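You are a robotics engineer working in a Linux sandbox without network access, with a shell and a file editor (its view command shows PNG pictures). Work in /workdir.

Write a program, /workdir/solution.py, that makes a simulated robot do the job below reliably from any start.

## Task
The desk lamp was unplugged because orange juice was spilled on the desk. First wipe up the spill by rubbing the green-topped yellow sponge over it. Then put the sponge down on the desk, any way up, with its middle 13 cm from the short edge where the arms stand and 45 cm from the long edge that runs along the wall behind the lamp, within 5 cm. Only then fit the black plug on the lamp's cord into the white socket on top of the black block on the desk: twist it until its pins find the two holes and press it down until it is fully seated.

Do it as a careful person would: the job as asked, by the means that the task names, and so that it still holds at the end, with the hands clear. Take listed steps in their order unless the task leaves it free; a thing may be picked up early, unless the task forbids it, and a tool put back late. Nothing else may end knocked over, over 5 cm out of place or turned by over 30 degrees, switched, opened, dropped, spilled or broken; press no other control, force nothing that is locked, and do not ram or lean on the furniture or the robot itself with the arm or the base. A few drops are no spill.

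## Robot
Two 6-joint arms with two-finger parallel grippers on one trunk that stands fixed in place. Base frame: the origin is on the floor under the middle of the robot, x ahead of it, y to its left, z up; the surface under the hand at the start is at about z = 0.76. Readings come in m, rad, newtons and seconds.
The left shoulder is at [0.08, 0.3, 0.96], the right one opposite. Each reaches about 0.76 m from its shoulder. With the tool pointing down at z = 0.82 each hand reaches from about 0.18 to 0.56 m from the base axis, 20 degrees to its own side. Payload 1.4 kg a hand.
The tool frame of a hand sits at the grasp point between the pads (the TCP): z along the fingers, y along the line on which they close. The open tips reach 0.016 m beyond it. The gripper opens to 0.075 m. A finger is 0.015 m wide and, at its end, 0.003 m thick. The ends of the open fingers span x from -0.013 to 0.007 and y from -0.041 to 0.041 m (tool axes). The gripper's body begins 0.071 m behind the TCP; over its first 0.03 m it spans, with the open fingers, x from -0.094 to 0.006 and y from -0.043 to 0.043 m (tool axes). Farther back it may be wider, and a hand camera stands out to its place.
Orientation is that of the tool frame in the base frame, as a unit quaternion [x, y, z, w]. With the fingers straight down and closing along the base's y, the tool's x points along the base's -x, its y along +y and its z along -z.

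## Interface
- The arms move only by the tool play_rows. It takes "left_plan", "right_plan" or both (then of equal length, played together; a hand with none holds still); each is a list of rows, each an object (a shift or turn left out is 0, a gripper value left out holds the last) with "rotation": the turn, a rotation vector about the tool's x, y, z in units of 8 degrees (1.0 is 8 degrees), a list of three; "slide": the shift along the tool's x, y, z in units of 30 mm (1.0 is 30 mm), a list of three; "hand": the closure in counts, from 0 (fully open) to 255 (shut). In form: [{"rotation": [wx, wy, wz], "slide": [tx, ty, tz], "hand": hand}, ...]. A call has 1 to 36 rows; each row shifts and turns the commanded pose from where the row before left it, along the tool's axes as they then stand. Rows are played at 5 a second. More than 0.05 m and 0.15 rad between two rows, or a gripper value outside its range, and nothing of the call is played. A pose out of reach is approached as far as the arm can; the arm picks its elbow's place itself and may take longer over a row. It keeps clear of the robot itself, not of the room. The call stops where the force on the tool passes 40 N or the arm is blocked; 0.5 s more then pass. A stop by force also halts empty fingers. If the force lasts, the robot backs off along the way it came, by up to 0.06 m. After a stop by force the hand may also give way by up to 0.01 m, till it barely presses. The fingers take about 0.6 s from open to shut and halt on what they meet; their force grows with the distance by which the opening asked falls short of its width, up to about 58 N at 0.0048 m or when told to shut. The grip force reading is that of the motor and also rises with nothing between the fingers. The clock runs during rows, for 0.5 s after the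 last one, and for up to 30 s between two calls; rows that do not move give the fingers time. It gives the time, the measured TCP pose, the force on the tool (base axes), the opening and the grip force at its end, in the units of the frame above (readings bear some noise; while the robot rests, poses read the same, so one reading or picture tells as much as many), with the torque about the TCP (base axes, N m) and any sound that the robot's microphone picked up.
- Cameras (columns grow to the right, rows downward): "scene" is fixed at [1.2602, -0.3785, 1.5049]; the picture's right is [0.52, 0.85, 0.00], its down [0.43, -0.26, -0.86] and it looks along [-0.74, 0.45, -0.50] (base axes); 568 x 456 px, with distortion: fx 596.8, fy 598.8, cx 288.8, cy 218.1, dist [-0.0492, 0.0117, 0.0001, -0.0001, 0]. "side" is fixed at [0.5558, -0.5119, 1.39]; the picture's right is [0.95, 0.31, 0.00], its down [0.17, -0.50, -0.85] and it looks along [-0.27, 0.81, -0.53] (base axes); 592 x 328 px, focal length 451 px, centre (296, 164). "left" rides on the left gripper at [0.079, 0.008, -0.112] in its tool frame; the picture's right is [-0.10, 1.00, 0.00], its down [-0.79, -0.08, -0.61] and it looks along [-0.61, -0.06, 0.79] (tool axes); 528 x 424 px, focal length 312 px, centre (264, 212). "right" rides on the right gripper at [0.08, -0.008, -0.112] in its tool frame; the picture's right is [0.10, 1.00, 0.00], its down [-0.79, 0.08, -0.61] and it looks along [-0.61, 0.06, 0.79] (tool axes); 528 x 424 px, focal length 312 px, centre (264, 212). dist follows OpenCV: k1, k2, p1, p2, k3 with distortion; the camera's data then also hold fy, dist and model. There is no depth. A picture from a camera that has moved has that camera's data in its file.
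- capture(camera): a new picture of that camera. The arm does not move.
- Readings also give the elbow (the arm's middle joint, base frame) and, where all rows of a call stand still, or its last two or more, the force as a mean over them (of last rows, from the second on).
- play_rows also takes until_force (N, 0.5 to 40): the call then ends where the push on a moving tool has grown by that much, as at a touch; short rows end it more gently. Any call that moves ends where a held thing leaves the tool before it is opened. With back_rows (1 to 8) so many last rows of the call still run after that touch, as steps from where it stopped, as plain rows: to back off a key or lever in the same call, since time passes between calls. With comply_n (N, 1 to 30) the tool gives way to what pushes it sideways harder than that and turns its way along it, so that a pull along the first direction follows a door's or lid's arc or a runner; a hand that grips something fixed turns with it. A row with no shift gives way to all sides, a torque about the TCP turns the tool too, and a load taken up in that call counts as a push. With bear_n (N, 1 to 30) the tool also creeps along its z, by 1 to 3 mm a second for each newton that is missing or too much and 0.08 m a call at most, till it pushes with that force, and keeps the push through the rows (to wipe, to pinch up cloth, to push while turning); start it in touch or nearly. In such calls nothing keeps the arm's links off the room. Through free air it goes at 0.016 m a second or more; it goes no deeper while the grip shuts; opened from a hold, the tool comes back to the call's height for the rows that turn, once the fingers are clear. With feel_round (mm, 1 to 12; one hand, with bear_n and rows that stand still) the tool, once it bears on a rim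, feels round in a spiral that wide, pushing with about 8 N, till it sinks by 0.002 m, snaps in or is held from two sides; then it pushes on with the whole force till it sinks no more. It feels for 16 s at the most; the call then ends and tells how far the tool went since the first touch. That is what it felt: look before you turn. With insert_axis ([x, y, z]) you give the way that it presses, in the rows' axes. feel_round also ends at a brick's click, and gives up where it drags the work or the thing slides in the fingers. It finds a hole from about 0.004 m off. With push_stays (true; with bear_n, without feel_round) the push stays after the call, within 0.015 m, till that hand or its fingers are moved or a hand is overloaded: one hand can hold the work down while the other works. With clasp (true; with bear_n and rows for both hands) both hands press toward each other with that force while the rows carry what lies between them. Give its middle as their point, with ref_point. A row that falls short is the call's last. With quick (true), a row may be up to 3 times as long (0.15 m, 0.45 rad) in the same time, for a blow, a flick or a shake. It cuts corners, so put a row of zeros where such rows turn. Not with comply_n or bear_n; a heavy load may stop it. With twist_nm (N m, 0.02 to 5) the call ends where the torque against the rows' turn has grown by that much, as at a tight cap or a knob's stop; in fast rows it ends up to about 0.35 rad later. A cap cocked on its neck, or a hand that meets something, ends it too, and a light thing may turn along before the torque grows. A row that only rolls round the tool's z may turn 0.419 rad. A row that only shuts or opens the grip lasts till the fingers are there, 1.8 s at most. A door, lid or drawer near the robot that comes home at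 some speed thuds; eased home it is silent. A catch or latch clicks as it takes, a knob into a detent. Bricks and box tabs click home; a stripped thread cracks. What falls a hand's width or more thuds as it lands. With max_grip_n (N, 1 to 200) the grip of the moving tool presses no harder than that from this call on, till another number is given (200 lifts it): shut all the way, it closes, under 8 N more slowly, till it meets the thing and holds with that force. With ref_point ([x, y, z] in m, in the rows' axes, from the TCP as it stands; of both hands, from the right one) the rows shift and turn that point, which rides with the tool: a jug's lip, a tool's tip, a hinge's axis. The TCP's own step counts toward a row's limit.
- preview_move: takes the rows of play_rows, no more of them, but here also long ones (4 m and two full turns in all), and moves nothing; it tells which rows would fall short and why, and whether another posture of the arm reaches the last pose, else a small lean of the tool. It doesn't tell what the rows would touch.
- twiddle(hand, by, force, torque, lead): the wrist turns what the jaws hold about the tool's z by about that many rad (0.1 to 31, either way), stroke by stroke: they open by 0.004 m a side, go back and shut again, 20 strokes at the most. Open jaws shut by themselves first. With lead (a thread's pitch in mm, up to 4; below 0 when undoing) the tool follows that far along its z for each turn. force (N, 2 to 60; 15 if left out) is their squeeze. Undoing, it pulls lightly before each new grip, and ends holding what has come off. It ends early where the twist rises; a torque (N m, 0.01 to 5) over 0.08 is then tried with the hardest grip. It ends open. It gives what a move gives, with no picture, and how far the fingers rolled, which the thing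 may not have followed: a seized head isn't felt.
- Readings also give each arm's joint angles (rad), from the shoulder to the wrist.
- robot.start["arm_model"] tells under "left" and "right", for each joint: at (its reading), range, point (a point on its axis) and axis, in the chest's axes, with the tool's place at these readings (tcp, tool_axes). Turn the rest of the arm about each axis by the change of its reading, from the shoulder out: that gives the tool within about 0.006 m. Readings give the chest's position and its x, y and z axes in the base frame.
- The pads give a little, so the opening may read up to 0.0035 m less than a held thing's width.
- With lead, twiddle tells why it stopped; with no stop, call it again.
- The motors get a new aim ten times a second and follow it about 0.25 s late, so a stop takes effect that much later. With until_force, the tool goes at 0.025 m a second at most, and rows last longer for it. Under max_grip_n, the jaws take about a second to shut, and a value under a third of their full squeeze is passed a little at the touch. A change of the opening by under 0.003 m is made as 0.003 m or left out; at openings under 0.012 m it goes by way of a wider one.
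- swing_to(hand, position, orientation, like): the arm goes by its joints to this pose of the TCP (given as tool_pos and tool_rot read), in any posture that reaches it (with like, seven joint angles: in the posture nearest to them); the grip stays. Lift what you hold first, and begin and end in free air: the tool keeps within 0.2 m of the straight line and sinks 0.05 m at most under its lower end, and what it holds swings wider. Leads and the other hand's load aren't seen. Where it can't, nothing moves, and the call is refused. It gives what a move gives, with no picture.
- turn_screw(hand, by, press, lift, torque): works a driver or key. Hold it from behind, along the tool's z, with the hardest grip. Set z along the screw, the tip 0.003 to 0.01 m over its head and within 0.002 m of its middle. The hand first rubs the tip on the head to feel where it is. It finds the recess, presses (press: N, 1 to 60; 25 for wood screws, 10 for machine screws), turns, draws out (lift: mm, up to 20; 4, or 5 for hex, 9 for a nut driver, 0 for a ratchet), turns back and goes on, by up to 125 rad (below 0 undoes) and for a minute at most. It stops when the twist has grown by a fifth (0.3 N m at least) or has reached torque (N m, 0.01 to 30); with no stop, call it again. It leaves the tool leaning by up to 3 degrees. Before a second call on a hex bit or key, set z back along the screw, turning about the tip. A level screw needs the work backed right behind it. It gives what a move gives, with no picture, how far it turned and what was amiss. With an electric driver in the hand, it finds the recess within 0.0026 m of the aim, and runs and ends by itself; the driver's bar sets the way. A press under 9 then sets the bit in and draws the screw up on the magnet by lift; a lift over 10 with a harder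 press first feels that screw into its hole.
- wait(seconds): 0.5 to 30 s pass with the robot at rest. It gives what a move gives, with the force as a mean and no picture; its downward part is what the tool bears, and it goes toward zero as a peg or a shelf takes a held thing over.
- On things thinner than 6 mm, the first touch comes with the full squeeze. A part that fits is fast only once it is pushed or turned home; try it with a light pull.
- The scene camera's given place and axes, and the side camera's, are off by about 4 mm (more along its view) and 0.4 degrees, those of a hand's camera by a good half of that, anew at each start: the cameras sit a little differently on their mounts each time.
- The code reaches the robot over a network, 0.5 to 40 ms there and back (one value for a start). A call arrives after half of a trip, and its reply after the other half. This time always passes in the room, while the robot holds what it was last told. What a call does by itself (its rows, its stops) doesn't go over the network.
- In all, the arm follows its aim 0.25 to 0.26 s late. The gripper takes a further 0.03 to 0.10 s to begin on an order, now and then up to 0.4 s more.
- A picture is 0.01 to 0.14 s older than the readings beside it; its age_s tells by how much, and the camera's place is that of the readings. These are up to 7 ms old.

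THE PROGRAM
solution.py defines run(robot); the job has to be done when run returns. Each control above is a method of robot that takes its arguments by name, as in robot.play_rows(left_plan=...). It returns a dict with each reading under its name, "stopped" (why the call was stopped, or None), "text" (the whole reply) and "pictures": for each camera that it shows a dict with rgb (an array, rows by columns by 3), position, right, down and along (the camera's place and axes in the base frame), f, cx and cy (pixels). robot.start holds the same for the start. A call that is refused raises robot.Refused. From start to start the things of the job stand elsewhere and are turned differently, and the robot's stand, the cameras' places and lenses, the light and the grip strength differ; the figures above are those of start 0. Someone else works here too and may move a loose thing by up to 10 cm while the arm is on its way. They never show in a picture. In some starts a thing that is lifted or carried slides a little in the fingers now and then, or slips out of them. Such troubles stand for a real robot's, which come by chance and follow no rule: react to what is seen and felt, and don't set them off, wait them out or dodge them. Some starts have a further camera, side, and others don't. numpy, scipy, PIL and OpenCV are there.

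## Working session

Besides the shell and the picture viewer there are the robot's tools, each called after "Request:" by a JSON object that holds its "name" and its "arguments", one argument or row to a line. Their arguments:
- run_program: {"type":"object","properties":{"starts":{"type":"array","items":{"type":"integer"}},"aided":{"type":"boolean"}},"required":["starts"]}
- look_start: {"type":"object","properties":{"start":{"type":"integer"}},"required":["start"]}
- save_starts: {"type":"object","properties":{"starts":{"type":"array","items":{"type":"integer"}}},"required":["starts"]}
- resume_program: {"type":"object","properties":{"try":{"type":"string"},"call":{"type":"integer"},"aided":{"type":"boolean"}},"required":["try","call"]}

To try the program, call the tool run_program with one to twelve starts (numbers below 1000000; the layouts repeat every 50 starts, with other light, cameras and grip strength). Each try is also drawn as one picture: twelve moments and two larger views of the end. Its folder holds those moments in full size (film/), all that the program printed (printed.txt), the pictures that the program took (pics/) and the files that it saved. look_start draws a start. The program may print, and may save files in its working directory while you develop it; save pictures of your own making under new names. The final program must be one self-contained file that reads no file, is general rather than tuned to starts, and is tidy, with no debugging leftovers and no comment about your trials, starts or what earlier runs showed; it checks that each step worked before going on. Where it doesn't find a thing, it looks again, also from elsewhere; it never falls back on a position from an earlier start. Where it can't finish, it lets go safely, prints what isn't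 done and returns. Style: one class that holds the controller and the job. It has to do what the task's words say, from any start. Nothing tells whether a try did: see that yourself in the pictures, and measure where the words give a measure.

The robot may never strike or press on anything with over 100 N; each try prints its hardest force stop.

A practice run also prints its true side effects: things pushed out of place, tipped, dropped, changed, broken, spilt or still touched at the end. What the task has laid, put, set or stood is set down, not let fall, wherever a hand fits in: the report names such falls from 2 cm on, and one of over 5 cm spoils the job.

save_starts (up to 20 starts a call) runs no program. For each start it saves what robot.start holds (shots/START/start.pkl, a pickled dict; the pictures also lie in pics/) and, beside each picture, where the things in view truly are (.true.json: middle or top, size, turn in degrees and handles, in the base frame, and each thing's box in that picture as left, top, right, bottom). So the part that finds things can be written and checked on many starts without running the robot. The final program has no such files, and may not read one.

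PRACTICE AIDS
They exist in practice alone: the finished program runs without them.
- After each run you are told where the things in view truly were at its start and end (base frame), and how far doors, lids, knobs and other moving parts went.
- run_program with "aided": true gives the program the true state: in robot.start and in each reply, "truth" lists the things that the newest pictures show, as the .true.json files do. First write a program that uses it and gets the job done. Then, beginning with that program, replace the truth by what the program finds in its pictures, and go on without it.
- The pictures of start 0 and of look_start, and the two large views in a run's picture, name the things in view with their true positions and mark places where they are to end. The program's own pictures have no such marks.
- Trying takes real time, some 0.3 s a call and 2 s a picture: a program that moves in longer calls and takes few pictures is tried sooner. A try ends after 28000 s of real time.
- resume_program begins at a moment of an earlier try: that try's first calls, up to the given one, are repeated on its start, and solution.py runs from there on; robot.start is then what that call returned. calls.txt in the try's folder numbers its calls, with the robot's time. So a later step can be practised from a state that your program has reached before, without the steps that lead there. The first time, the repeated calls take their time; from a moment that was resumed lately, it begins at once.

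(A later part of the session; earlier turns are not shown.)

```bash
cd /workdir && cat src/r_plug.py && cat src/e_plug.py
```

```text
    # --------------------------------------------------------- finding the plug

    def measure_plug(self, guess, floor):
        """Picture a place from several sides and fit the plug that rests there; None if there is none."""
        views, raised, plug = [], floor > DESK_Z, None
        for swing, lean, height in ((-40, 20, 0.92), (40, 20, 0.92), (0, 45, 0.9), (-35, 50, 0.89), (35, 50, 0.89)):
            views += filter(None, [self.look_from(guess, swing, lean, height + 0.02 * raised)])
            if len(views) < 2:
                continue
            if not raised:
                points = level_grid([guess[0], guess[1], floor], 0.05, 0.003)
                allowed = self.room_distance(points + 0.02 * UP) > 0.004
                guess = plug_candidates([*map(self.over_desk, views)], points, allowed, 1)[0][0]
            starts = search_plug(views, guess, 0.036 if raised else 0.015, floor) + [plug] * (plug is not None)
            fits = [fit_plug(views, start, [0.01] * 3 + [0.3] * 3 + [0.0004], play=0.0012) for start in starts]
            plug = max(fits, key=lambda fit: fit.match)
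            roll_plug(views, plug)
            resting = abs(plug.face[2] - floor - rest_height(plug.axes)) < 0.008
            if len(views) >= 3 and (plug.match < 0.42 or plug.match > 0.62 and plug.sure > 0.4 and resting):
                break
        if len(views) < 2 or plug.match < 0.5:
            return None
        plug.cord = trace_cord(views, plug, self.desk_axes()[0])
        return plug

    def over_desk(self, view):
        """The part of a view that has the desk behind it, and not the socket."""
        along, across = self.desk_axes()
        pixels = np.moveaxis(np.indices(view.clear.shape)[::-1], 0, -1)[::4, ::4] + 1.5
        points = on_plane(view, pixels, DESK_Z) - self.corner
        keep = (points @ along > 0.003) & (points @ across < -0.003)
        for z in (DESK_Z, SOCKET_Z - 0.01):
            keep &= self.block_distance(on_plane(view, pixels, z)) > 0.002
        return Record(**{**vars(view), "clear": view.clear * cv2.resize(keep.astype(np.float32), view.clear.shape[::-1])})

    def plug_spots(self, views):
        """Places on the desk where the views show something like the plug, best first."""
        along, across = self.desk_axes()
        points = level_grid(self.corner + 0.3 * (along - across), 0.29, 0.004, self.desk_azimuth)
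        allowed = (self.room_distance(points + 0.02 * UP) > 0.004) & (np.linalg.norm(points - self.socket, axis=-1) < 0.36)
        parts = [self.over_desk(view) for view in views]
        spots = plug_candidates(parts, points, allowed, 5)
        spots += [(spot, value - 0.15) for spot, value in plug_candidates(parts[:1], points, allowed, 3)
                  if min(np.linalg.norm(spot - other) for other, _ in spots) > 0.012]
        spots = [(spot, value + 0.15 * search_plug(views[:1], spot, 0.015, DESK_Z)[0].score) for spot, value in spots]
        return sorted(spots, key=lambda spot: -spot[1])

    def plug_guesses(self):
        """Places where the plug may rest, each with the height of what it rests on."""
        along, across = self.desk_axes()
        if self.plug is not None and self.block_distance(middle_of(self.plug) * [1, 1, 0] + DESK_Z * UP) > 0.01:
            yield np.r_[middle_of(self.plug)[:2], DESK_Z + 0.026], DESK_Z
        for swing, target in ((0, -0.14 * across), (35, -0.04 * across), (-35, -0.2 * across)):
            views = [*filter(None, [self.look_from(self.socket - 0.05 * along + target, swing, 0, 0.99)]), *self.fresh_views()]
            white, weight = gather(views, level_grid(self.socket, 0.036, 0.002, self.desk_azimuth), whiteness)
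            if white.sum() < 0.8 * weight.sum() and self.plug is not None:
                yield self.socket + 0.02 * UP, SOCKET_Z
            for guess, _ in self.plug_spots(views)[:2]:
                yield guess, DESK_Z

    def find_plug(self):
        for guess, floor in self.plug_guesses():
            plug = self.measure_plug(guess, floor)
            if plug:
                self.plug = plug
                return plug
        raise RuntimeError("the plug was not found")

    def plug_in_socket(self):
        """The plug if it stands in the socket, with the gap that is left under its face; else None."""
        views = [*filter(None, (self.look_from(self.socket + 0.01 * UP, swing, 60, 0.87) for swing in (25, -10)))]
        seen = [*filter(None, (measure_gap(view, self.socket, self.desk_azimuth) for view in views))]
        if not seen:
            return None
        plug = max(seen, key=lambda plug: plug.match)
        plug.gap, plug.faces = np.mean([each.gap for each in seen]), [plug.face] * len(views)
        plug.cord = trace_cord(views, plug, self.desk_axes()[0])
        return plug if plug.match > 0.42 and plug.gap < PIN_LENGTH - 0.003 else None

    # ---------------------------------------------------------- moving the plug

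    def refit_plug(self, plug, span):
        """The plug's pose by one more picture from close by, or None if it is no longer there."""
        view = self.look()
        shifts = [np.zeros(3)] + [span * sign * view.axes[:, k] for k in (0, 1) for sign in (-1, 1)]
        fits = [fit_plug([view], moved_plug(plug, shift), [0.002] * 3 + [0.03] * 3 + [0.0001], expected=plug) for shift in shifts]
        fit = max(fits, key=lambda fit: fit.score)
        if fit.match > 0.4:
            return Record(**{**vars(plug), **vars(fit)})
        body = project(view, plug.face + np.outer(np.linspace(0.004, 0.034, 8), plug.axes[:, 2]))
        return plug if sample(wood_of(view), body).mean() < 0.2 else None

    def take_plug(self, plug, grasp):
        """Close the fingers on the plug; give its pose in the tool's frame, or None."""
        p, axes = tool_at(plug.face, plug.axes, grasp)
        self.travel(p - APPROACH * axes[:, 2], axes, opening=grasp.opening, within=0.004)
        self.lead, back = np.zeros(6), -0.012 * axes[:, 2]
        for short in (0.02, 0.0, 0.0, None):
            plug = self.refit_plug(plug, 0.003)
            if plug is None:
                break
            p, axes = tool_at(plug.face, plug.axes, grasp)
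            if np.linalg.norm((p - self.pose()[0]) @ axes / [0.002, 0.004, 0.003]) < (3 if short is None else 1):
                self.grip(0.0, max_grip_n=200)
                if abs(self.opening() - grasp.width) > 0.005:
                    break
                p, axes = self.pose()
                hold = Record(face=(plug.face - p) @ axes, axes=axes.T @ plug.axes, swell=0.4 * plug.swell)
                return moved_plug(hold, -middle_of(hold) * [0, 1, 0])
            if short is None or not self.approach(p - short * axes[:, 2], axes, [back], 0.002) and self.state["stopped"]:
                break
        self.let_go(grasp.opening)
        return None

    @staticmethod
    def carrying(hold, face, axes):
        """Where the tool has to be for the plug that it holds to have this pose."""
        tool = axes @ hold.axes.T
        return face - tool @ hold.face, tool

    def held(self, hold):
        """The pose of the plug in the hand, in the base frame."""
        p, axes = self.pose()
        return Record(face=p + axes @ hold.face, axes=axes @ hold.axes)

    def carry_plug(self, hold, p, axes):
        """Take the plug to a pose of the tool; tell whether it is still in the hand.

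        It is carried low, except from the lamp's side, where its cord has to be lifted over the small things there.
        """
        beyond = (middle_of(self.held(hold)) - self.socket) @ self.desk_axes()[0] > 0.03
        arrived = self.travel(p, axes, DESK_Z + (0.16 if beyond else 0.06), PLUG_BALLS, step=0.02) and self.rest(1)
        self.plug = self.held(hold)
        return arrived and self.holding()

    def inspect_plug(self, hold):
        """Measure how the plug sits in the hand, with the bare desk behind it; None if it is lost."""
        along, across = self.desk_axes()
        p = self.socket - 0.06 * along - 0.13 * across + 0.03 * UP
        leans = np.radians(np.arange(0, 61, 5))
        axes = leaning(self.radial(p), leans)
        axes = axes[np.minimum(self.margin(p, axes), 0.2).argmax()]
        if not self.carry_plug(hold, p, axes):
            return None
        return fit_held_plug([self.look()], hold, np.radians(range(-90, 90, 15)))

    def set_plug_down(self, hold, p, axes):
        """Lower the held plug onto the desk, with the tool at this pose; tell whether it is still in the hand."""
        if self.carry_plug(hold, p + 0.015 * UP, axes):
            self.lead = np.zeros(6)
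            self.approach(p + 0.004 * UP, axes, [0.011 * UP], 0.003)
            self.follow([(self.aim[self.side][0] - 0.006 * UP, self.aim[self.side][1])] * 2, 0.004)
            self.plug = self.held(hold)
        return self.holding()

    def regrip(self, hold, stand, grasp):
        """Stand the plug up and loosen the fingers, so that its cord turns it in them; give its likely new seat, or None."""
        if not self.set_plug_down(hold, *tool_at(stand.face, stand.axes, grasp)):
            return None
        self.play([self.aim[self.side]], grasp.width + 0.008)
        self.grip(0.0)
        seat = Record(face=-grasp.p @ grasp.axes, axes=grasp.axes.T, swell=hold.swell)
        return seat if abs(self.opening() - grasp.width) < 0.005 else None


# ------------------------------------------------------------------------ plug
# A plug's pose is the middle of its face and its axes: x through the pins, z toward the cord.

def behind_plug(points, eye, both_ways=False):
    """Whether the plug's body lies on the line of sight to points; all in the plug's frame."""
    depths = np.arange(-0.048, 0.049 if both_ways else 0.0, 0.002)
    probes = points[..., None, :] + depths[:, None] * unit(points - eye)[..., None, :]
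    radius = np.interp(probes[..., 2], *PLUG_PROFILE[1:].T, left=0.0, right=0.0)
    return (np.hypot(probes[..., 0], probes[..., 1]) < radius).any(-1)


def plug_contour(view, face, axes):
    """Points on the outline of the plug's body as a view shows it, and their outward normals."""
    eye = (view.p - face) @ axes
    edges = np.diff(PLUG_PROFILE, axis=0)
    facets = unit(edges[:, ::-1] * [-1, 1])
    around = heading(np.arange(48) * np.pi / 24 + azimuth_of(eye))
    rims = PLUG_PROFILE[1:-1, :1, None] * UP + PLUG_PROFILE[1:-1, 1:, None] * around
    slopes = facets[:, :1, None] * UP + facets[:, 1:, None] * around
    below, above = (slopes[:-1] * (rims - eye)).sum(-1), (slopes[1:] * (rims - eye)).sum(-1)
    on = below * above < 0
    on[3:, 1::2] = False
    points, normals = [rims[on]], [unit(slopes[:-1] * abs(above)[..., None] + slopes[1:] * abs(below)[..., None])[on]]
    s = np.arange(0.0015, 0.039, 0.0024)
    radius, facet = np.interp(s, *PLUG_PROFILE[1:].T), facets[np.searchsorted(PLUG_PROFILE[:, 0], s) - 1]
    cosine = (radius + facet[:, 0] / facet[:, 1] * (s - eye[2])) / max(np.hypot(*eye[:2]), 1e-6)
    for sign in (-1, 1):
        outward = heading(azimuth_of(eye) + sign * np.arccos(np.clip(cosine, -1, 1)))
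        points.append((s[:, None] * UP + radius[:, None] * outward)[abs(cosine) < 1])
        normals.append((facet[:, :1] * UP + facet[:, 1:] * outward)[abs(cosine) < 1])
    points, normals = np.vstack(points), np.vstack(normals)
    keep = ~behind_plug(points + 0.0008 * normals, eye, True)
    return face + points[keep] @ axes.T, normals[keep] @ axes.T


def glow(view):
    """A picture in which the plug is darker than the wood, its shadow and the socket's plate."""
    if not hasattr(view, "glow"):
        red, blue = view.rgb[..., 0], view.rgb[..., 2]
        view.glow = np.sqrt(blur(np.maximum(1.7 * red - 0.9 * blue, 0), 0.6) + 6)
    return view.glow


def rest_height(axes):
    """How high the face of a plug that rests on the desk in this attitude is above it."""
    up = axes[2]
    body = PLUG_PROFILE[:, 1] * np.hypot(up[0], up[1]) - PLUG_PROFILE[:, 0] * up[2]
    return max(body.max(), (PIN_LENGTH - PIN_RADIUS) * up[2] + PIN_RADIUS + PIN_OFFSET * abs(up[0]) * (up[2] < 0.95))


def plug_candidates(views, points, allowed, count):
    """Where on a level grid a dark thing of the plug's size may be, best first."""
    cell = np.linalg.norm(points[0, 1] - points[0, 0])
    best = np.full(allowed.shape, -1.0)
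    for height in (0.018, 0.034):
        dark, weight = gather(views, points + height * UP, lambda rgb: (1 - woodiness(rgb)) * ramp(rgb[..., 1], 150, 110))
        wood, _ = gather(views, points + height * UP, woodiness)
        best = np.maximum(best, mean_within(dark, weight, 0, 0.012 / cell, 0.3)
                          + 0.5 * mean_within(wood, weight, 0.03 / cell, 0.04 / cell, 0.5) - 0.5)
    return [(points[at] + 0.026 * UP, value) for at, value in peaks(np.where(allowed, best, -1.0), count, 10)]


def search_plug(views, guess, span, floor):
    """The likeliest poses in which the plug rests at this height near a guess."""
    shifts = level_grid(np.zeros(3), span, 0.003).reshape(-1, 3)
    attitudes = [(0.0, 0.0)] + [(tilt, azimuth) for tilt in np.radians([12, 30, 48, 62, 76, 90, 104])
                                for azimuth in np.arange(0, 2 * np.pi, np.pi / (4 if tilt < 0.3 else 10))]
    found = []
    for tilt, azimuth in attitudes:
        axes = rot(UP * azimuth) @ rot([tilt, 0.0, 0.0])
        face = np.r_[(guess - PLUG_MIDDLE * axes[:, 2])[:2], floor + rest_height(axes)]
        score = np.zeros(len(shifts))
        for view in views:
            points, normals = (part[::2] for part in plug_contour(view, face, axes))
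            moved = (project(view, face + shifts) - project(view, face))[:, None]
            inner, outer = project(view, points - 0.0025 * normals) + moved, project(view, points + 0.0025 * normals) + moved
            rise = np.clip(sample(glow(view), outer) - sample(glow(view), inner), -3.0, 4.0)
            rise = np.maximum(rise, -0.6 * rise * lit_before_dark(view, inner, outer))
            score += ((rise - 3.0 * sample(wood_of(view), inner)) * sample(view.clear, outer)).mean(1)
        found.append(Record(score=score.max(), face=face + shifts[score.argmax()], axes=axes, swell=0.0))
    return sorted(found, key=lambda plug: -plug.score)[:5]


def wood_of(view):
    if not hasattr(view, "wood"):
        view.wood = woodiness(blur(view.rgb, 0.6))
    return view.wood


def lit_before_dark(view, inner, outer):
    """Whether a part of the plug catches the light and has something darker behind it."""
    return ramp(sample(glow(view), inner) - sample(glow(view), outer), 0.3, 1.0) * (1 - sample(wood_of(view), inner))


def pin_contour(view, face, axes):
    """Points on the outlines of the pins as a view shows them, and their outward normals."""
    eye = (view.p - face) @ axes
    ends = np.array([[sign * PIN_OFFSET, 0.0, PIN_RADIUS - PIN_LENGTH] for sign in (-1, 1)])[:, None]
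    across = unit(np.cross(UP, ends - eye))
    angles = np.radians(np.r_[[-90] * 6, -60:61:20, [90] * 6])[:, None]
    rises = np.r_[np.linspace(0.014, 0, 6), np.zeros(7), np.linspace(0, 0.014, 6)][:, None]
    normals = (np.sin(angles) * across + np.cos(angles) * unit(np.cross(across, ends - eye))).reshape(-1, 3)
    points = (ends + rises * UP).reshape(-1, 3) + PIN_RADIUS * normals
    keep = ~behind_plug(points + 0.0012 * UP, eye, True)
    return face + points[keep] @ axes.T, normals[keep] @ axes.T


def edge_offsets(view, points, normals, reach, shiny=False):
    """How far outward the picture's edge lies from each point of an outline, and how clear it is."""
    step = 0.0002
    offsets = np.arange(-round(reach / step) - 4, round(reach / step) + 5) * step
    pixels = project(view, points[:, None] + offsets[:, None] * normals[:, None])
    width = np.linalg.norm(points[0] - view.p) / view.focal[0]
    level = np.sqrt(sample(view.rgb, pixels) @ PIN_CONTRASTS + 30) if shiny else sample(glow(view), pixels)
    rise = gaussian_filter1d(level, (0.8 if shiny else 0.6) * width / step, axis=1, order=1) * width / step
    if shiny:
        rise = np.linalg.norm(rise, axis=-1)
    else:
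        rise = np.maximum(rise, -0.7 * rise * lit_before_dark(view, pixels[:, 0], pixels[:, -1])[:, None])
    at = (np.minimum(rise, 1.5 + 0.2 * (rise - 1.5)) * np.exp(-0.5 * (offsets / reach) ** 2))[:, 4:-4].argmax(1) + 4
    each = np.arange(len(points))
    for _ in range(3):
        at = np.clip(at + np.sign(rise[each, at + 1] - rise[each, at - 1]).astype(int), 1, len(offsets) - 2)
    clear = ramp(rise[each, at], 0.15, 0.6) * (sample(view.clear, pixels).min(1) > 0.5) * (abs(offsets[at]) <= reach)
    return offsets[at], clear


def fit_plug(views, start, spread, reaches=(0.004, 0.003, 0.002, 0.0015, 0.0012), play=0.0, expected=None, pins=False):
    """Draw the plug's outline onto the pictures' edges.

    The spread tells how far its middle, its attitude and the swell of its outline may be from what
    is expected; the play, how far each view may be off on its own.
    """
    expected = expected or start
    spread = np.r_[spread, [max(play, 1e-6)] * 3 * len(views)]
    middle, axes, swell, shifts = middle_of(start), start.axes, start.swell, np.zeros((len(views), 3))
    for reach in reaches:
        rows, offsets, weights = [], [], []
        for (k, view), shiny in product(enumerate(views), (False, True)[:1 + (pins and reach < 0.0025)]):
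            face = middle - PLUG_MIDDLE * axes[:, 2] + shifts[k]
            points, normals = (pin_contour if shiny else plug_contour)(view, face, axes)
            if len(points):
                offset, clear = edge_offsets(view, points + (not shiny) * swell * normals, normals, reach, shiny)
                row = np.zeros((len(points), len(spread)))
                row[:, :3] = row[:, 7 + 3 * k:10 + 3 * k] = normals
                row[:, 3:6], row[:, 6] = np.cross(points - middle, normals), not shiny
                rows.append(row)
                offsets.append(offset)
                weights.append(clear)
        rows, offsets, weights = np.vstack(rows), np.concatenate(offsets), np.concatenate(weights)
        off = np.r_[middle - middle_of(expected), rotvec(axes @ expected.axes.T), swell - expected.swell, shifts.ravel()]
        change = np.zeros(len(spread))
        for _ in range(4):
            trust = weights / (1 + ((offsets - rows @ change) / (0.35 * reach)) ** 2) ** 2 / 0.0006 ** 2
            change = np.linalg.solve(rows.T * trust @ rows + np.diag(spread ** -2.0),
                                     rows.T * trust @ offsets - off / spread ** 2)
        middle, axes, swell = middle + change[:3], rot(change[3:6]) @ axes, swell + change[6]
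        shifts = shifts + change[7:].reshape(-1, 3)
    face, misses = middle - PLUG_MIDDLE * axes[:, 2], offsets - rows @ change
    return Record(face=face, axes=axes, swell=swell, faces=face + shifts, match=(weights * (abs(misses) < 0.0007)).mean(),
                  score=(weights * np.exp(-0.5 * (misses / 0.0003) ** 2)).sum() - 0.5 * (((off + change) / spread) ** 2).sum())


def middle_of(plug):
    return plug.face + PLUG_MIDDLE * plug.axes[:, 2]


def tips_of(plug):
    return plug.face - PIN_LENGTH * plug.axes[:, 2]


def moved_plug(plug, shift, turn=(0.0, 0.0, 0.0)):
    """The plug, shifted and turned about its middle."""
    middle, spin = middle_of(plug), rot(turn)
    moved = {name: middle + shift + (getattr(plug, name) - middle) @ spin.T for name in ("face", "cord") if hasattr(plug, name)}
    return Record(**{**vars(plug), **moved, "axes": spin @ plug.axes})


def fit_held_plug(views, hold, rolls):
    """The plug's pose in the tool's frame, where it may have slid and turned between the pads."""
    views = [Record(**{**vars(view), "p": (view.p - view.tool[0]) @ view.tool[1], "axes": view.tool[1].T @ view.axes})
             for view in views]
    spread = [0.003, 0.002, 0.003, 0.15, 0.15, 0.15, 0.0002]
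    starts = [moved_plug(hold, [x, 0.0, z], [0.0, tilt, 0.0])
              for x, z, tilt in product((0.0, -0.007, 0.007), (0.0, -0.007, 0.007), (0.0, -0.3, 0.3))]
    body = max((fit_plug(views, start, spread, expected=hold) for start in starts), key=lambda fit: fit.score)
    fits = []
    for roll in rolls:
        start, expected = (moved_plug(plug, 0.0, roll * plug.axes[:, 2]) for plug in (body, hold))
        fits.append(fit_plug(views, start, spread, (0.002, 0.0015, 0.001, 0.001), expected=expected, pins=True))
    return max(zip(fits, rolls), key=lambda pair: pair[0].score - min(15.0 * abs(pair[1]), 7.0))[0]


def mask_plug(view, face, axes):
    """Mark the part of a picture that the plug covers."""
    covered = np.zeros(view.clear.shape, np.uint8)
    pins = pin_contour(view, face, axes)[0]
    sides = (pins - face) @ axes[:, 0] > 0
    for outline in (plug_contour(view, face, axes)[0], pins[sides], pins[~sides]):
        if len(outline):
            cv2.fillConvexPoly(covered, cv2.convexHull(np.rint(project(view, outline)).astype(np.int32)), 1)
    return Record(**{**vars(view), "clear": view.clear * (1 - cv2.dilate(covered, np.ones((7, 7), np.uint8)))})


def pin_evidence(view, face, axes, rolls):
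    """For each roll of the plug about its axis: the sum of the edge strength along its pins, and how much of them shows."""
    eye = (view.p - face) @ axes
    middles = (PIN_OFFSET * heading(np.stack([rolls, rolls + np.pi], 1))[:, :, None]
               - np.linspace(0.002, PIN_LENGTH - 0.002, 11)[:, None] * UP)
    across = unit(np.cross(UP, middles - eye))
    pixels = project(view, face + (middles[..., None, :] + PIN_RADIUS * np.array([-1.6, -0.45, 0.45, 1.6])[:, None]
                                   * across[..., None, :]) @ axes.T)
    level = np.sqrt(sample(view.rgb, pixels) + 6)
    sides = np.linalg.norm(level[..., [0, 3], :] - level[..., [1, 2], :], axis=-1)
    shown = ~behind_plug(middles + 0.0015 * UP, eye, True) & (sample(view.clear, pixels).min(-1) > 0.5)
    return (np.minimum(sides.min(-1) + 0.3 * sides.max(-1), 4.0) * shown).sum((1, 2)), shown.sum((1, 2))


def roll_plug(views, plug):
    """Turn a resting plug about its axis to where the pictures show its pins, which tend to lie level."""
    rolls = np.radians(np.arange(0, 180, 2))
    total, shown = np.sum([pin_evidence(view, face, plug.axes, rolls) for view, face in zip(views, plug.faces)], 0)
    score = gaussian_filter1d(total / (shown + 10), 1.5, mode="wrap") - abs(heading(rolls) @ plug.axes[2])
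    best = rolls[score.argmax()]
    plug.axes = plug.axes @ rot(UP * best)
    plug.sure = score.max() - score[abs(wrap(rolls - best, np.pi)) > 0.45].max()


def cord_evidence(view, points, ways):
    """How much a view shows of a dark grey cord that passes these points in these directions."""
    across = unit(np.cross(ways, points - view.p))
    pixels = project(view, points + np.array([-0.005, -0.0014, 0.0014, 0.005])[:, None, None, None] * across)
    level = np.sqrt(sample(view.rgb, pixels) * 170 / max(np.percentile(view.rgb[::8, ::8, 0], 85), 60) + 6)
    sides = np.minimum(np.linalg.norm(level[[0, 3]] - level[[1, 2]], axis=-1), 3.0)
    inner = level[1:3].mean(0)
    unlike = np.maximum(sample(wood_of(view), pixels[1:3]).mean(0),
                        ramp(inner.max(-1) + 1.5 * np.ptp(inner, axis=-1), 10.0, 14.0))
    return (0.7 * sides.min(0) + 0.3 * sides.max(0) - 0.7 - 3.0 * unlike) * sample(view.clear, pixels).min(0)


def trace_cord(views, plug, onward):
    """Follow the first stretch of the cord from the plug's back, as points; in the end it runs onward and down."""
    step, turns = 0.007, np.arange(8) * np.pi / 4
    bends = np.vstack([[0.0, 0.0]] + [size * heading(turns + 2 * size)[:, :2] for size in (0.17, 0.4, 0.7)])
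    paths = (plug.face + (PLUG_PROFILE[-1, 0] + 0.003) * plug.axes[:, 2])[None, None]
    ways, scores = plug.axes[None, :, 2], np.zeros(1)
    for count in range(18):
        first = unit(np.cross(ways, [0.36, 0.48, 0.8]))
        ways = unit(ways[:, None] + bends[:, :1] * first[:, None] + bends[:, 1:] * np.cross(ways, first)[:, None])
        ends = paths[:, None, -1] + step * ways
        stiffness = 2.0 + 0.3 * count + 30.0 * (count < 2)
        scores = (scores[:, None] - stiffness * (bends ** 2).sum(1) - 20.0 * (ends[..., 2] < DESK_Z)
                  + 0.4 * (count > 2) * np.minimum(ways @ onward, 0.0) - 1.5 * (count > 5) * np.maximum(ways[..., 2], 0)
                  + sum(cord_evidence(view, ends + face - plug.face, ways) for view, face in zip(views, plug.faces)))
        order = np.argsort(-scores.ravel())
        order = order[np.sort(np.unique(np.rint(ends.reshape(-1, 3)[order] / 0.0015), axis=0, return_index=True)[1])[:800]]
        paths = np.concatenate([paths[order // len(bends)], ends.reshape(-1, 1, 3)[order]], 1)
        ways, scores = ways.reshape(-1, 3)[order], scores.ravel()[order]
    return paths[0, :15]


def measure_gap(view, socket, azimuth):
    """The plug that a view shows upright on the socket, with the gap under its face; None if there is none."""
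    axes = rot(UP * azimuth)
    seen = track_socket(mask_plug(mask_plug(view, socket, axes), socket + PIN_LENGTH * UP, axes), socket, azimuth)
    socket = socket if seen is None else seen
    starts = [Record(face=socket + gap * UP, axes=axes, swell=-0.0003) for gap in np.arange(0, 0.021, 0.004)]
    spread = [0.0005, 0.0005, 0.01, 0.03, 0.03, 0.01, 0.0002]
    plug = max((fit_plug([view], start, spread) for start in starts), key=lambda fit: fit.score)
    plug.gap = plug.face[2] - socket[2]
    return plug if plug.match > 0.3 else None


def plug_grasps(neck_leans, ring_leans, step):
    """Tool poses in the plug's frame that take it by the neck or by the wide ring, from all round."""
    turn, lean, neck = np.array([(turn, lean, neck) for neck, leans in ((1, neck_leans), (0, ring_leans))
                                 for lean in leans for turn in range(0, 360, step)], float).T
    turn, lean, neck = np.radians(turn), np.radians(lean), neck > 0
    axes = leaning(turn, lean)
    height = np.where(neck, 0.0215 + 0.01 * np.cos(lean) + 0.008 * np.sin(lean), 0.008)
    return Record(p=height[:, None] * UP - axes @ PINCH_POINT, axes=axes, lean=lean, neck=neck, deep=neck & (lean < 1.28),
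                  width=np.where(neck, 0.024, 0.036), opening=np.where(neck, 0.042, 0.052))


def as_grasps(hold, grasp):
    """A measured hold as a list of one grasp."""
    return pick(Record(**{**vars(grasp), "p": -hold.face @ hold.axes, "axes": hold.axes.T}), np.newaxis)


def all_round(*grasps):
    """Lists of one grasp each, turned about the plug's axis in even steps, as one list."""
    turns = np.tile([rot(UP * turn) for turn in np.radians(range(0, 360, 5))], (len(grasps), 1, 1))
    joined = {name: np.concatenate([getattr(grasp, name) for grasp in grasps]).repeat(72, 0) for name in vars(grasps[0])}
    return Record(**{**joined, "p": (turns @ joined["p"][..., None])[..., 0], "axes": turns @ joined["axes"]})


def pick(record, index):
    return Record(**{name: np.asarray(values)[index] for name, values in vars(record).items()})


def tool_at(face, axes, grasp):
    """Where the tool is when it holds a plug that has this pose."""
    return face + grasp.p @ axes.T, axes @ grasp.axes


def cord_trouble(plug, grasps):
    """How badly each grasp upsets the plug by its cord: open fingers that run into it are worse than closing ones."""
    p, axes = tool_at(plug.face, plug.axes, grasps)
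    x, y, z = np.moveaxis((plug.cord - p[..., None, :]) @ axes, -1, 0)
    depth = np.minimum(0.006 - x, 0.695 * (x + 0.004) - 0.719 * (z - 0.016)) + 0.003
    outside = abs(y) - grasps.opening[:, None] / 2
    pushed = np.where(abs(outside - 0.0035) < 0.0085, depth, 0.0) / 0.018
    pinched = np.where(outside < 0, np.minimum(depth, np.maximum(abs(y) - 0.009, -0.065 - z)), 0.0) / 0.05
    return np.clip(pushed.max(-1), 0.0, 1.0) + np.clip(pinched.max(-1), 0.0, 0.3)


def with_slack_cord(plug, azimuth):
    """The plug with a cord that bends off toward an azimuth."""
    bend = np.minimum(np.arange(12) * 0.27, 1.8)[:, None]
    steps = 0.007 * (np.cos(bend) * plug.axes[:, 2] + np.sin(bend) * heading(azimuth))
    return Record(**{**vars(plug), "cord": plug.face + PLUG_PROFILE[-1, 0] * plug.axes[:, 2] + steps.cumsum(0)})


def stood_up(plug):
    axis = plug.axes[:, 2]
    return moved_plug(plug, 0.0, unit(np.cross(axis, UP)) * np.arccos(min(axis[2], 1.0)))


def put_plug(plug, spot, turn):
    """The plug, turned about the vertical, as it touches the desk at a spot."""
    shift = np.r_[(spot - middle_of(plug))[:2], DESK_Z + rest_height(plug.axes) - plug.face[2]]
    return moved_plug(plug, shift, turn * UP)
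```

```bash
cd /workdir && cat dev/devtools.py dev/full.py dev/mont.py | head -150; cat src/t_job.py src/z_run.py
```

```text
import pickle, time
np.set_printoptions(precision=1,suppress=True,linewidth=200,floatmode='fixed')
class Tap:
    """Records every reply, for offline replay."""
    def __init__(s,robot): s.robot=robot; s.start=robot.start; s.Refused=robot.Refused; s.log=[]; s.truth=robot.start.get('truth')
    def __getattr__(s,name):
        def call(**k):
            r=getattr(s.robot,name)(**k); s.log.append((name,k,r)); s.truth=r.get('truth') or s.truth
            if r.get('stopped') or 'out of reach' in r['text'] or 'heard' in r['text']:
                s.say('  !',(r.get('stopped') or '')[:70],[l[:60] for l in r['text'].split('\n') if 'reach' in l or 'heard' in l])
            return r
        return call
    def say(s,*a):
        open('trace.txt','a').write('%3d '%len(s.log)+' '.join(str(x) for x in a)+'\n')
class Dev(LampJob):
    def __init__(s,robot): super().__init__(Tap(robot)); s.say=s.robot.say
    def show(s,tag='',what='lamp plug'):
        r=s.state; k=s.side; p,R=s.pose(); t=s.thing(what)
        s.say(tag,'p',p*1000,'az %.0f lean %.0f'%(np.degrees(azimuth_of(R[:,1]))-90,np.degrees(np.arccos(-R[2,2]))),'F',r[k+'_wrist_force'],'w',r[k+'_grip_width'],t and (t['centre'],t.get('yaw'),t.get('tilt')))
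    def thing(s,n):
        for t in s.robot.truth or []:
            if t['name']==n: return t
    def note(s,**k): s.robot.log.append(('note',k,s.state))
    def save(s): pickle.dump((s.robot.start,s.robot.log,dict(joint_error=s.joint_error,camera_error=s.camera_error,socket=s.socket,desk_azimuth=s.desk_azimuth,corner=s.corner,bulky=s.bulky,sponge=s.sponge)),open('log.pkl','wb'))
def prep(d):
    V=list(d.first_views.values()); sp=sponge_candidates(V)[0][0]
    C=[c for c,_ in socket_candidates(V) if np.linalg.norm(c-sp)<0.45]
    d.choose_arm(C[0]); d.find_socket(C); d.find_sponge(sp); d.find_corner(); d.map_desk()
def resumed(robot,run,upto):
    """Dev only: a job object with the calibration and commanded poses of an earlier run."""
    start,log,cal=pickle.load(open('/workdir/runs/%s/log.pkl'%run,'rb'))
    now=robot.start
    class R:
        def __init__(s): s.start=start; s.Refused=robot.Refused
        def __getattr__(s,n): return getattr(robot,n)
    d=Dev(R()); vars(d).update(cal); d.notes=[]; n=0
    d.side=min(SIDES,key=lambda side:np.linalg.norm(d.socket-d.shoulder(side)))
    for name,k,r in log:
        if name=='note': d.notes.append(k); continue
        n+=1
        if n>upto: break
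        if name=='play_rows':
            d.state=r
            for side in SIDES:
                p,A=d.aim[side]
                for row in k.get(side+'_plan',[]):
                    p,A=p+A@np.array(row['slide'])*0.03,A@rot(np.array(row['rotation'])*np.radians(8))
                d.aim[side]=(p,A)
                if side+'_plan' in k and (r['stopped'] or 'out of reach' in r['text']): d.aim[side]=d.read_pose(side)
    d.robot.truth=now.get('truth')
    return d
class Full(Dev):
    def find_plug(s):
        p=super().find_plug(); t=s.thing('lamp plug'); a=p.axes
        s.say('plug',p.face*1000,'tilt %.0f pins %.0f match %.2f sure %.2f n%d'%(np.degrees(np.arccos(min(a[2,2],1))),np.degrees(azimuth_of(a[:,0]))%180,p.match,p.sure,len(p.faces)),t and (t['centre'],t.get('yaw'),t.get('tilt'))); return p
    def plan_shift(s,*a):
        r=super().plan_shift(*a); s.say('shift %.2f'%r[0],r[2].face*1000,'tilt %.0f'%np.degrees(np.arccos(min(r[2].axes[2,2],1)))); return r
    def take_plug(s,plug,g):
        s.say('take',g.neck,'%.0f'%np.degrees(g.lean),'merit %.2f/c%.1f'%(s.pick_merit(plug,pick(g,np.newaxis))[0],cord_trouble(plug,pick(g,np.newaxis))[0])); s.note(plug=vars(plug),grasp=vars(g))
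        h=super().take_plug(plug,g); s.show('took' if h else 'MISSED'); 
        if h: s.note(hold=vars(h))
        return h
    def inspect_plug(s,hold):
        h=super().inspect_plug(hold)
        if h: s.say('inspect',(h.face-hold.face)*1000,np.degrees(rotvec(hold.axes.T@h.axes)),'%.2f'%h.match); s.note(hold={k:v for k,v in vars(h).items() if k!='view'})
        else: s.show('LOST')
        return h
    def sight(s,hold):
        r=super().sight(hold); s.show('sight off %s slip %d track %s'%((tips_of(s.plug)-s.socket)*1000,r[0] is not hold,(r[1]-s.socket)*1000 if r[1] is not s.socket else 0)); return r
    def bear(s,point,force,*a,**k):
        r=super().bear(point,force,*a,**k)
        return r
    def follow(s,c,step,turn=0.12,**k):
        r=super().follow(c,step,turn,**k); t=s.thing('lamp plug')
        if turn in (0.03,0.44): s.say('  press %s%s'%('Q' if k else 'R','%.1f'%((t['centre'][2]+sum(t['foot_top_z']))/3*1000-815.5) if t else ''),s.state[s.side+'_wrist_force'],'lean %.0f'%np.degrees(np.arccos(-s.pose()[1][2,2])),s.opening())
        return r
    def set_plug_down(s,*a): r=super().set_plug_down(*a); s.show('laid'); return r
    def regrip(s,hold,stand,g):
        r=super().regrip(hold,stand,g); s.show('regrip %s expect %.0f'%(bool(r),np.degrees(azimuth_of(stand.axes[:,0]))%180))
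        if r: s.note(hold=vars(r))
        return r
    def socket_attitude(s,g):
        r=super().socket_attitude(g); s.say('attitude %.2f tilt %.0f'%(r[0],np.degrees(np.arccos(min(r[1][2,2],1))))); return r
    def plug_in_socket(s):
        p=super().plug_in_socket(); s.show('gap %s'%(p and '%.1f match %.2f'%(p.gap*1000,p.match))); return p
    def find_sponge(s,g):
        v=super().find_sponge(g); t=s.thing('sponge'); s.say('sponge',s.sponge.middle*1000,'%.0f'%np.degrees(s.sponge.yaw),t and (t['centre'],t.get('yaw'),t.get('tilt'))); return v
    def take_sponge(s,e):
        h=super().take_sponge(e); s.show('took sponge','sponge'); return h
    def wipe(s,*a):
        r=super().wipe(*a); s.show('wiped %s'%r,'sponge'); return r
    def put_sponge_down(s,h): super().put_sponge_down(h); s.show('put goal %s'%(s.sponge_goal()*1000),'sponge')
    def look_for_juice(s,*a):
        j=super().look_for_juice(*a); s.say('juice %.1f cm2'%(len(j)*0.04),j.mean(0)*1000 if len(j) else ''); return j
    def clean_up(s):
        if not SKIP_WIPE: super().clean_up()
SKIP_WIPE=False
def run(robot):
    d=Full(robot)
    try: d.run()
    finally: d.save()
import sys,cv2,numpy as np,os
# mont.py out cols scale files... ; hand pictures are turned upright
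out=sys.argv[1]; n=int(sys.argv[2]); sc=float(sys.argv[3]); ims=[]
for f in sys.argv[4:]:
    im=cv2.imread(f); b=os.path.basename(f)
    if 'left' in b or 'right' in b: im=im[::-1,::-1].copy()
    im=(255*(im/255.)**0.8).astype(np.uint8)
    im=cv2.resize(im,None,fx=sc,fy=sc,interpolation=cv2.INTER_CUBIC if sc>1 else cv2.INTER_AREA)
    cv2.putText(im,b[:-4],(5,18),0,0.6,(0,255,255),2); ims.append(im)
H=max(i.shape[0] for i in ims); W=max(i.shape[1] for i in ims)
ims=[cv2.copyMakeBorder(i,0,H-i.shape[0],0,W-i.shape[1],0) for i in ims]
while len(ims)%n: ims.append(np.zeros_like(ims[0]))
cv2.imwrite(out,np.vstack([np.hstack(ims[k:k+n]) for k in range(0,len(ims),n)]))

    # --------------------------------------------------------------- whole job

    def survey(self):
        """Find the socket, which also calibrates the arm, and then the other things of the job."""
        views = list(self.first_views.values())
        sponge = sponge_candidates(views)[0][0]
        sockets = [place for place, _ in socket_candidates(views)]
        sockets.sort(key=lambda place: np.linalg.norm(place - sponge) > 0.45)
        self.choose_arm(sockets[0])
        self.find_socket(sockets)
        self.align_cameras()
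        self.find_sponge(sponge)
        self.find_corner()
        self.map_desk()
        self.plug_home = middle_of(self.find_plug())
        self.map_desk()

    def withdraw(self):
        """Lower whatever is still in the hand until it rests, let go of it, and draw the arm back."""
        if self.holding():
            p, axes = self.pose()
            self.move(np.r_[p[:2], DESK_Z + 0.02], axes, step=0.005, until_force=8)
        if self.shut:
            self.let_go()
        self.park()

    def run(self):
        steps = [("look the desk over", self.survey), ("wipe up the spill and put the sponge away", self.clean_up),
                 ("fit the plug", self.plug_in), ("check the sponge's place", self.check_sponge)]
        try:
            while steps:
                steps[0][1]()
                steps.pop(0)
            print("The job is done.")
        except (RuntimeError, ValueError, self.robot.Refused) as trouble:
            print(f"Not done: {'; '.join(name for name, _ in steps)} ({trouble}).")
        self.withdraw()


def run(robot):
    LampJob(robot).run()
```

```bash
cd /workdir/runs/060_start2021/pics && python3 ../../../dev/mont.py /tmp/m.png 6 0.58 058_left.png 064_left.png 067_left.png 071_left.png 077_left.png 083_left.png 088_left.png 143_left.png 146_left.png 150_left.png 154_left.png 159_left.png 162_left.png 166_left.png 185_left.png 188_left.png 192_left.png 197_left.png 203_left.png 207_left.png 213_left.png 216_left.png 226_left.png 229_left.png; cat ../../../dev/rep.py ../../../dev/off.py
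```

```text
import sys,glob,re
# rep.py RUN [starts...] : compact traces
run=sys.argv[1]; want=sys.argv[2:]
for r in sorted(glob.glob(f'/workdir/runs/{run}_start*'),key=lambda r:int(r.split('start')[1])):
    n=r.split('start')[1]; L=open(r+'/trace.txt').read().split('\n') if glob.glob(r+'/trace.txt') else []
    if n in want:
        print('==',n); print('\n'.join(re.sub(r'\s+',' ',l).replace(', None','').replace('[ ','[')[:175] for l in L))
    elif not want:
        out=[]
        for l in L:
            w=l.split()
            if len(w)<2: continue
            k=w[1]
            if k=='!': out.append('snap' if 'snap' in l else 'thud' if 'thud' in l else '!reach' if 'reach' in l else '!blocked' if 'blocked' in l else '!force' if 'force' in l else '!'+l[-50:])
            elif k=='juice': out.append('J'+w[2])
            elif k=='wiped': out.append('W' if w[2]=='True' else 'wipe-lost')
            elif k=='plug': out.append('P(t%s m%s)'%(re.search(r'tilt (\S+)',l)[1],re.search(r'match (\S+)',l)[1]))
            elif k=='take': out.append('take(%s%s %s)'%('' if w[2]=='True' else 'ring',w[3],w[5]))
            elif k=='sight': out.append('s(%s%s)'%(','.join('%.0f'%float(x) for x in re.search(r'off \[(.*?)\]',l)[1].split()),' slip' if 'slip 1' in l else ''))
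            elif k=='regrip': out.append('RG'+w[2][0])
            elif k=='attitude': out.append('a'+w[2])
            elif k=='press': out.append('p'+w[2])
            elif k=='gap': out.append('gap'+w[2])
            elif k=='shift': out.append('shift'+w[2])
            elif k=='took' and w[2]=='sponge': out.append('S')
            elif k in('MISSED','LOST','laid','put','PIVOT'): out.append(k)
        print(n,':',' '.join(out),'| calls',L[-2].split()[0] if len(L)>1 else '')
"""Offline helpers: build the class from src and wrap a fake robot."""
import pickle, glob, json, types, numpy as np, cv2, sys
def load():
    src=''.join(open(f).read() for f in sorted(glob.glob('/workdir/src/[a-y]_*.py')))
    m=types.ModuleType('sol'); exec(compile(src,'sol','exec'),m.__dict__); open('/tmp/sol.py','w').write(src); return m
class Fake:
    class Refused(Exception): pass
    def __init__(s,start): s.start=pickle.load(open(f'/workdir/shots/{start}/start.pkl','rb')) if isinstance(start,int) else start
def truth(s):
    T={}
    for c in ('scene','side','left','right'):
        try: t=json.load(open(f'/workdir/shots/{s}/pics/000_{c}.true.json'))['things']
        except OSError: continue
        for x in t: T.setdefault(x['name'],x)
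    return T
def replay(S,run,side=None,upto=None):
    """A job object with the hand views of a run (no calibration yet)."""
    start,log,*cal=pickle.load(open(f'/workdir/runs/{run}/log.pkl','rb'))
    f=Fake(start); d=S.LampJob(f); d.log=log; vars(d).update(cal[0] if cal else {})
    for i,(name,k,r) in enumerate(log[:upto]):
        if name=='capture' and k['camera'] in ('left','right'):
            d.side=k['camera']; f.capture=lambda camera,r=r:r; v=d.look(); v.truth={t['name']:t for t in r.get('truth',[])}; v.call=i+1
        elif name=='note': d.notes=getattr(d,'notes',[])+[(len(d.views),k)]
        elif name!='capture': d.state=r
    return d
def show(ims,n,sc=1,out='/tmp/m.png',gamma=1):
    ims=[cv2.resize(np.clip(255*(np.clip(i,0,255)/255.)**gamma,0,255).astype(np.uint8),None,fx=sc,fy=sc,interpolation=cv2.INTER_CUBIC if sc>1 else cv2.INTER_AREA) for i in ims]
    ims=[np.dstack([i]*3) if i.ndim==2 else i[...,::-1] for i in ims]
    H=max(i.shape[0] for i in ims); W=max(i.shape[1] for i in ims)
    ims=[cv2.copyMakeBorder(np.ascontiguousarray(i),0,H-i.shape[0],0,W-i.shape[1],0) for i in ims]
    while len(ims)%n: ims.append(np.zeros_like(ims[0]))
    cv2.imwrite(out,np.vstack([np.hstack(ims[k:k+n]) for k in range(0,len(ims),n)]))
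RUNS=['021_start%d'%s for s in (0,1,2,4,7,8,9,10,12,13,18,20)]+['022_start%d'%s for s in (29,30,31,32,36,40,43,45)]
def job(S,run,marks=range(2,7)):
    """Replayed and calibrated job (calibration cached)."""
    import os
    d=replay(S,run)
    d.n=int(run.split('start')[1]); d.T={}
    for v in d.views:
        for k,t in v.truth.items(): d.T.setdefault(k,t)
    f=f'/tmp/cal_{run}.pkl'
    if not os.path.exists(f):
        sock=np.array(d.T['desk socket']['centre']); sock[2]=S.SOCKET_Z; d.socket=sock; d.desk_azimuth=np.radians(d.T['desk socket']['yaw'])
        for i in marks:
            if d.mark_socket(d.views[i],d.socket,0.06): d.calibrate()
        pickle.dump((d.joint_error,d.camera_error,d.socket,d.desk_azimuth),open(f,'wb'))
    d.joint_error,d.camera_error,d.socket,d.desk_azimuth=pickle.load(open(f,'rb'))
    for v in d.views: d.place(v)
    return d
def true_plug(S,t,off=0):
    """Truth as (face, axes); the sign of a lying plug's tilt follows from the pins' direction table."""
    yaw,tilt=np.radians(t['yaw']),np.radians(t['tilt']); return np.array(t['centre'])+off,yaw,tilt
def draw_plug(S,v,face,axes,n=150,half=0.05,pins=True):
    c=face+0.01*axes[:,2]; x=S.project(v,c); r=half*v.focal[0]/np.linalg.norm(c-v.p)
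    im=255*(S.sample(v.rgb,x-np.stack(np.meshgrid(np.linspace(-r,r,n),np.linspace(-r,r,n)),-1)).clip(0,255)/255)**0.7
    P=S.plug_contour(v,face,axes)[0]
    Q=np.array([face+axes@[k*S.PIN_OFFSET,0,-z] for k in (-1,1) for z in (0.008,0.013,0.019)])
    for pts,col in ((P,(0,255,0)),(Q,(0,160,255))):
        for u in np.rint(((x-S.project(v,pts))/r+1)/2*(n-1)).astype(int):
            if 0<=u.min() and u.max()<n-1: im[u[1]:u[1]+1+(pts is Q),u[0]:u[0]+1+(pts is Q)]=col
    return im
def rejob(S,run):
    """A run's views, placed by the calibration that the run saved."""
    d=replay(S,run)
    for v in d.views: d.place(v)
    return d
def fit_views(S,d,views,guess):
    fits=[S.fit_plug(views,st,[0.01]*3+[0.3]*3+[0.0004],play=0.0012) for st in S.search_plug(views,np.array(guess),0.015,S.DESK_Z)]
    plug=max(fits,key=lambda f:f.match); S.roll_plug(views,plug); plug.cord=S.trace_cord(views,plug,d.desk_axes()[0]); return plug
def dots(S,v,pts,col=(0,255,0)):
    im=(255*(v.rgb.clip(0,255)/255)**0.7)
    for u in np.rint(S.project(v,pts)).astype(int): cv2.circle(im,(int(u[0]),int(u[1])),1,col,-1)
    return im[::-1,::-1]
```

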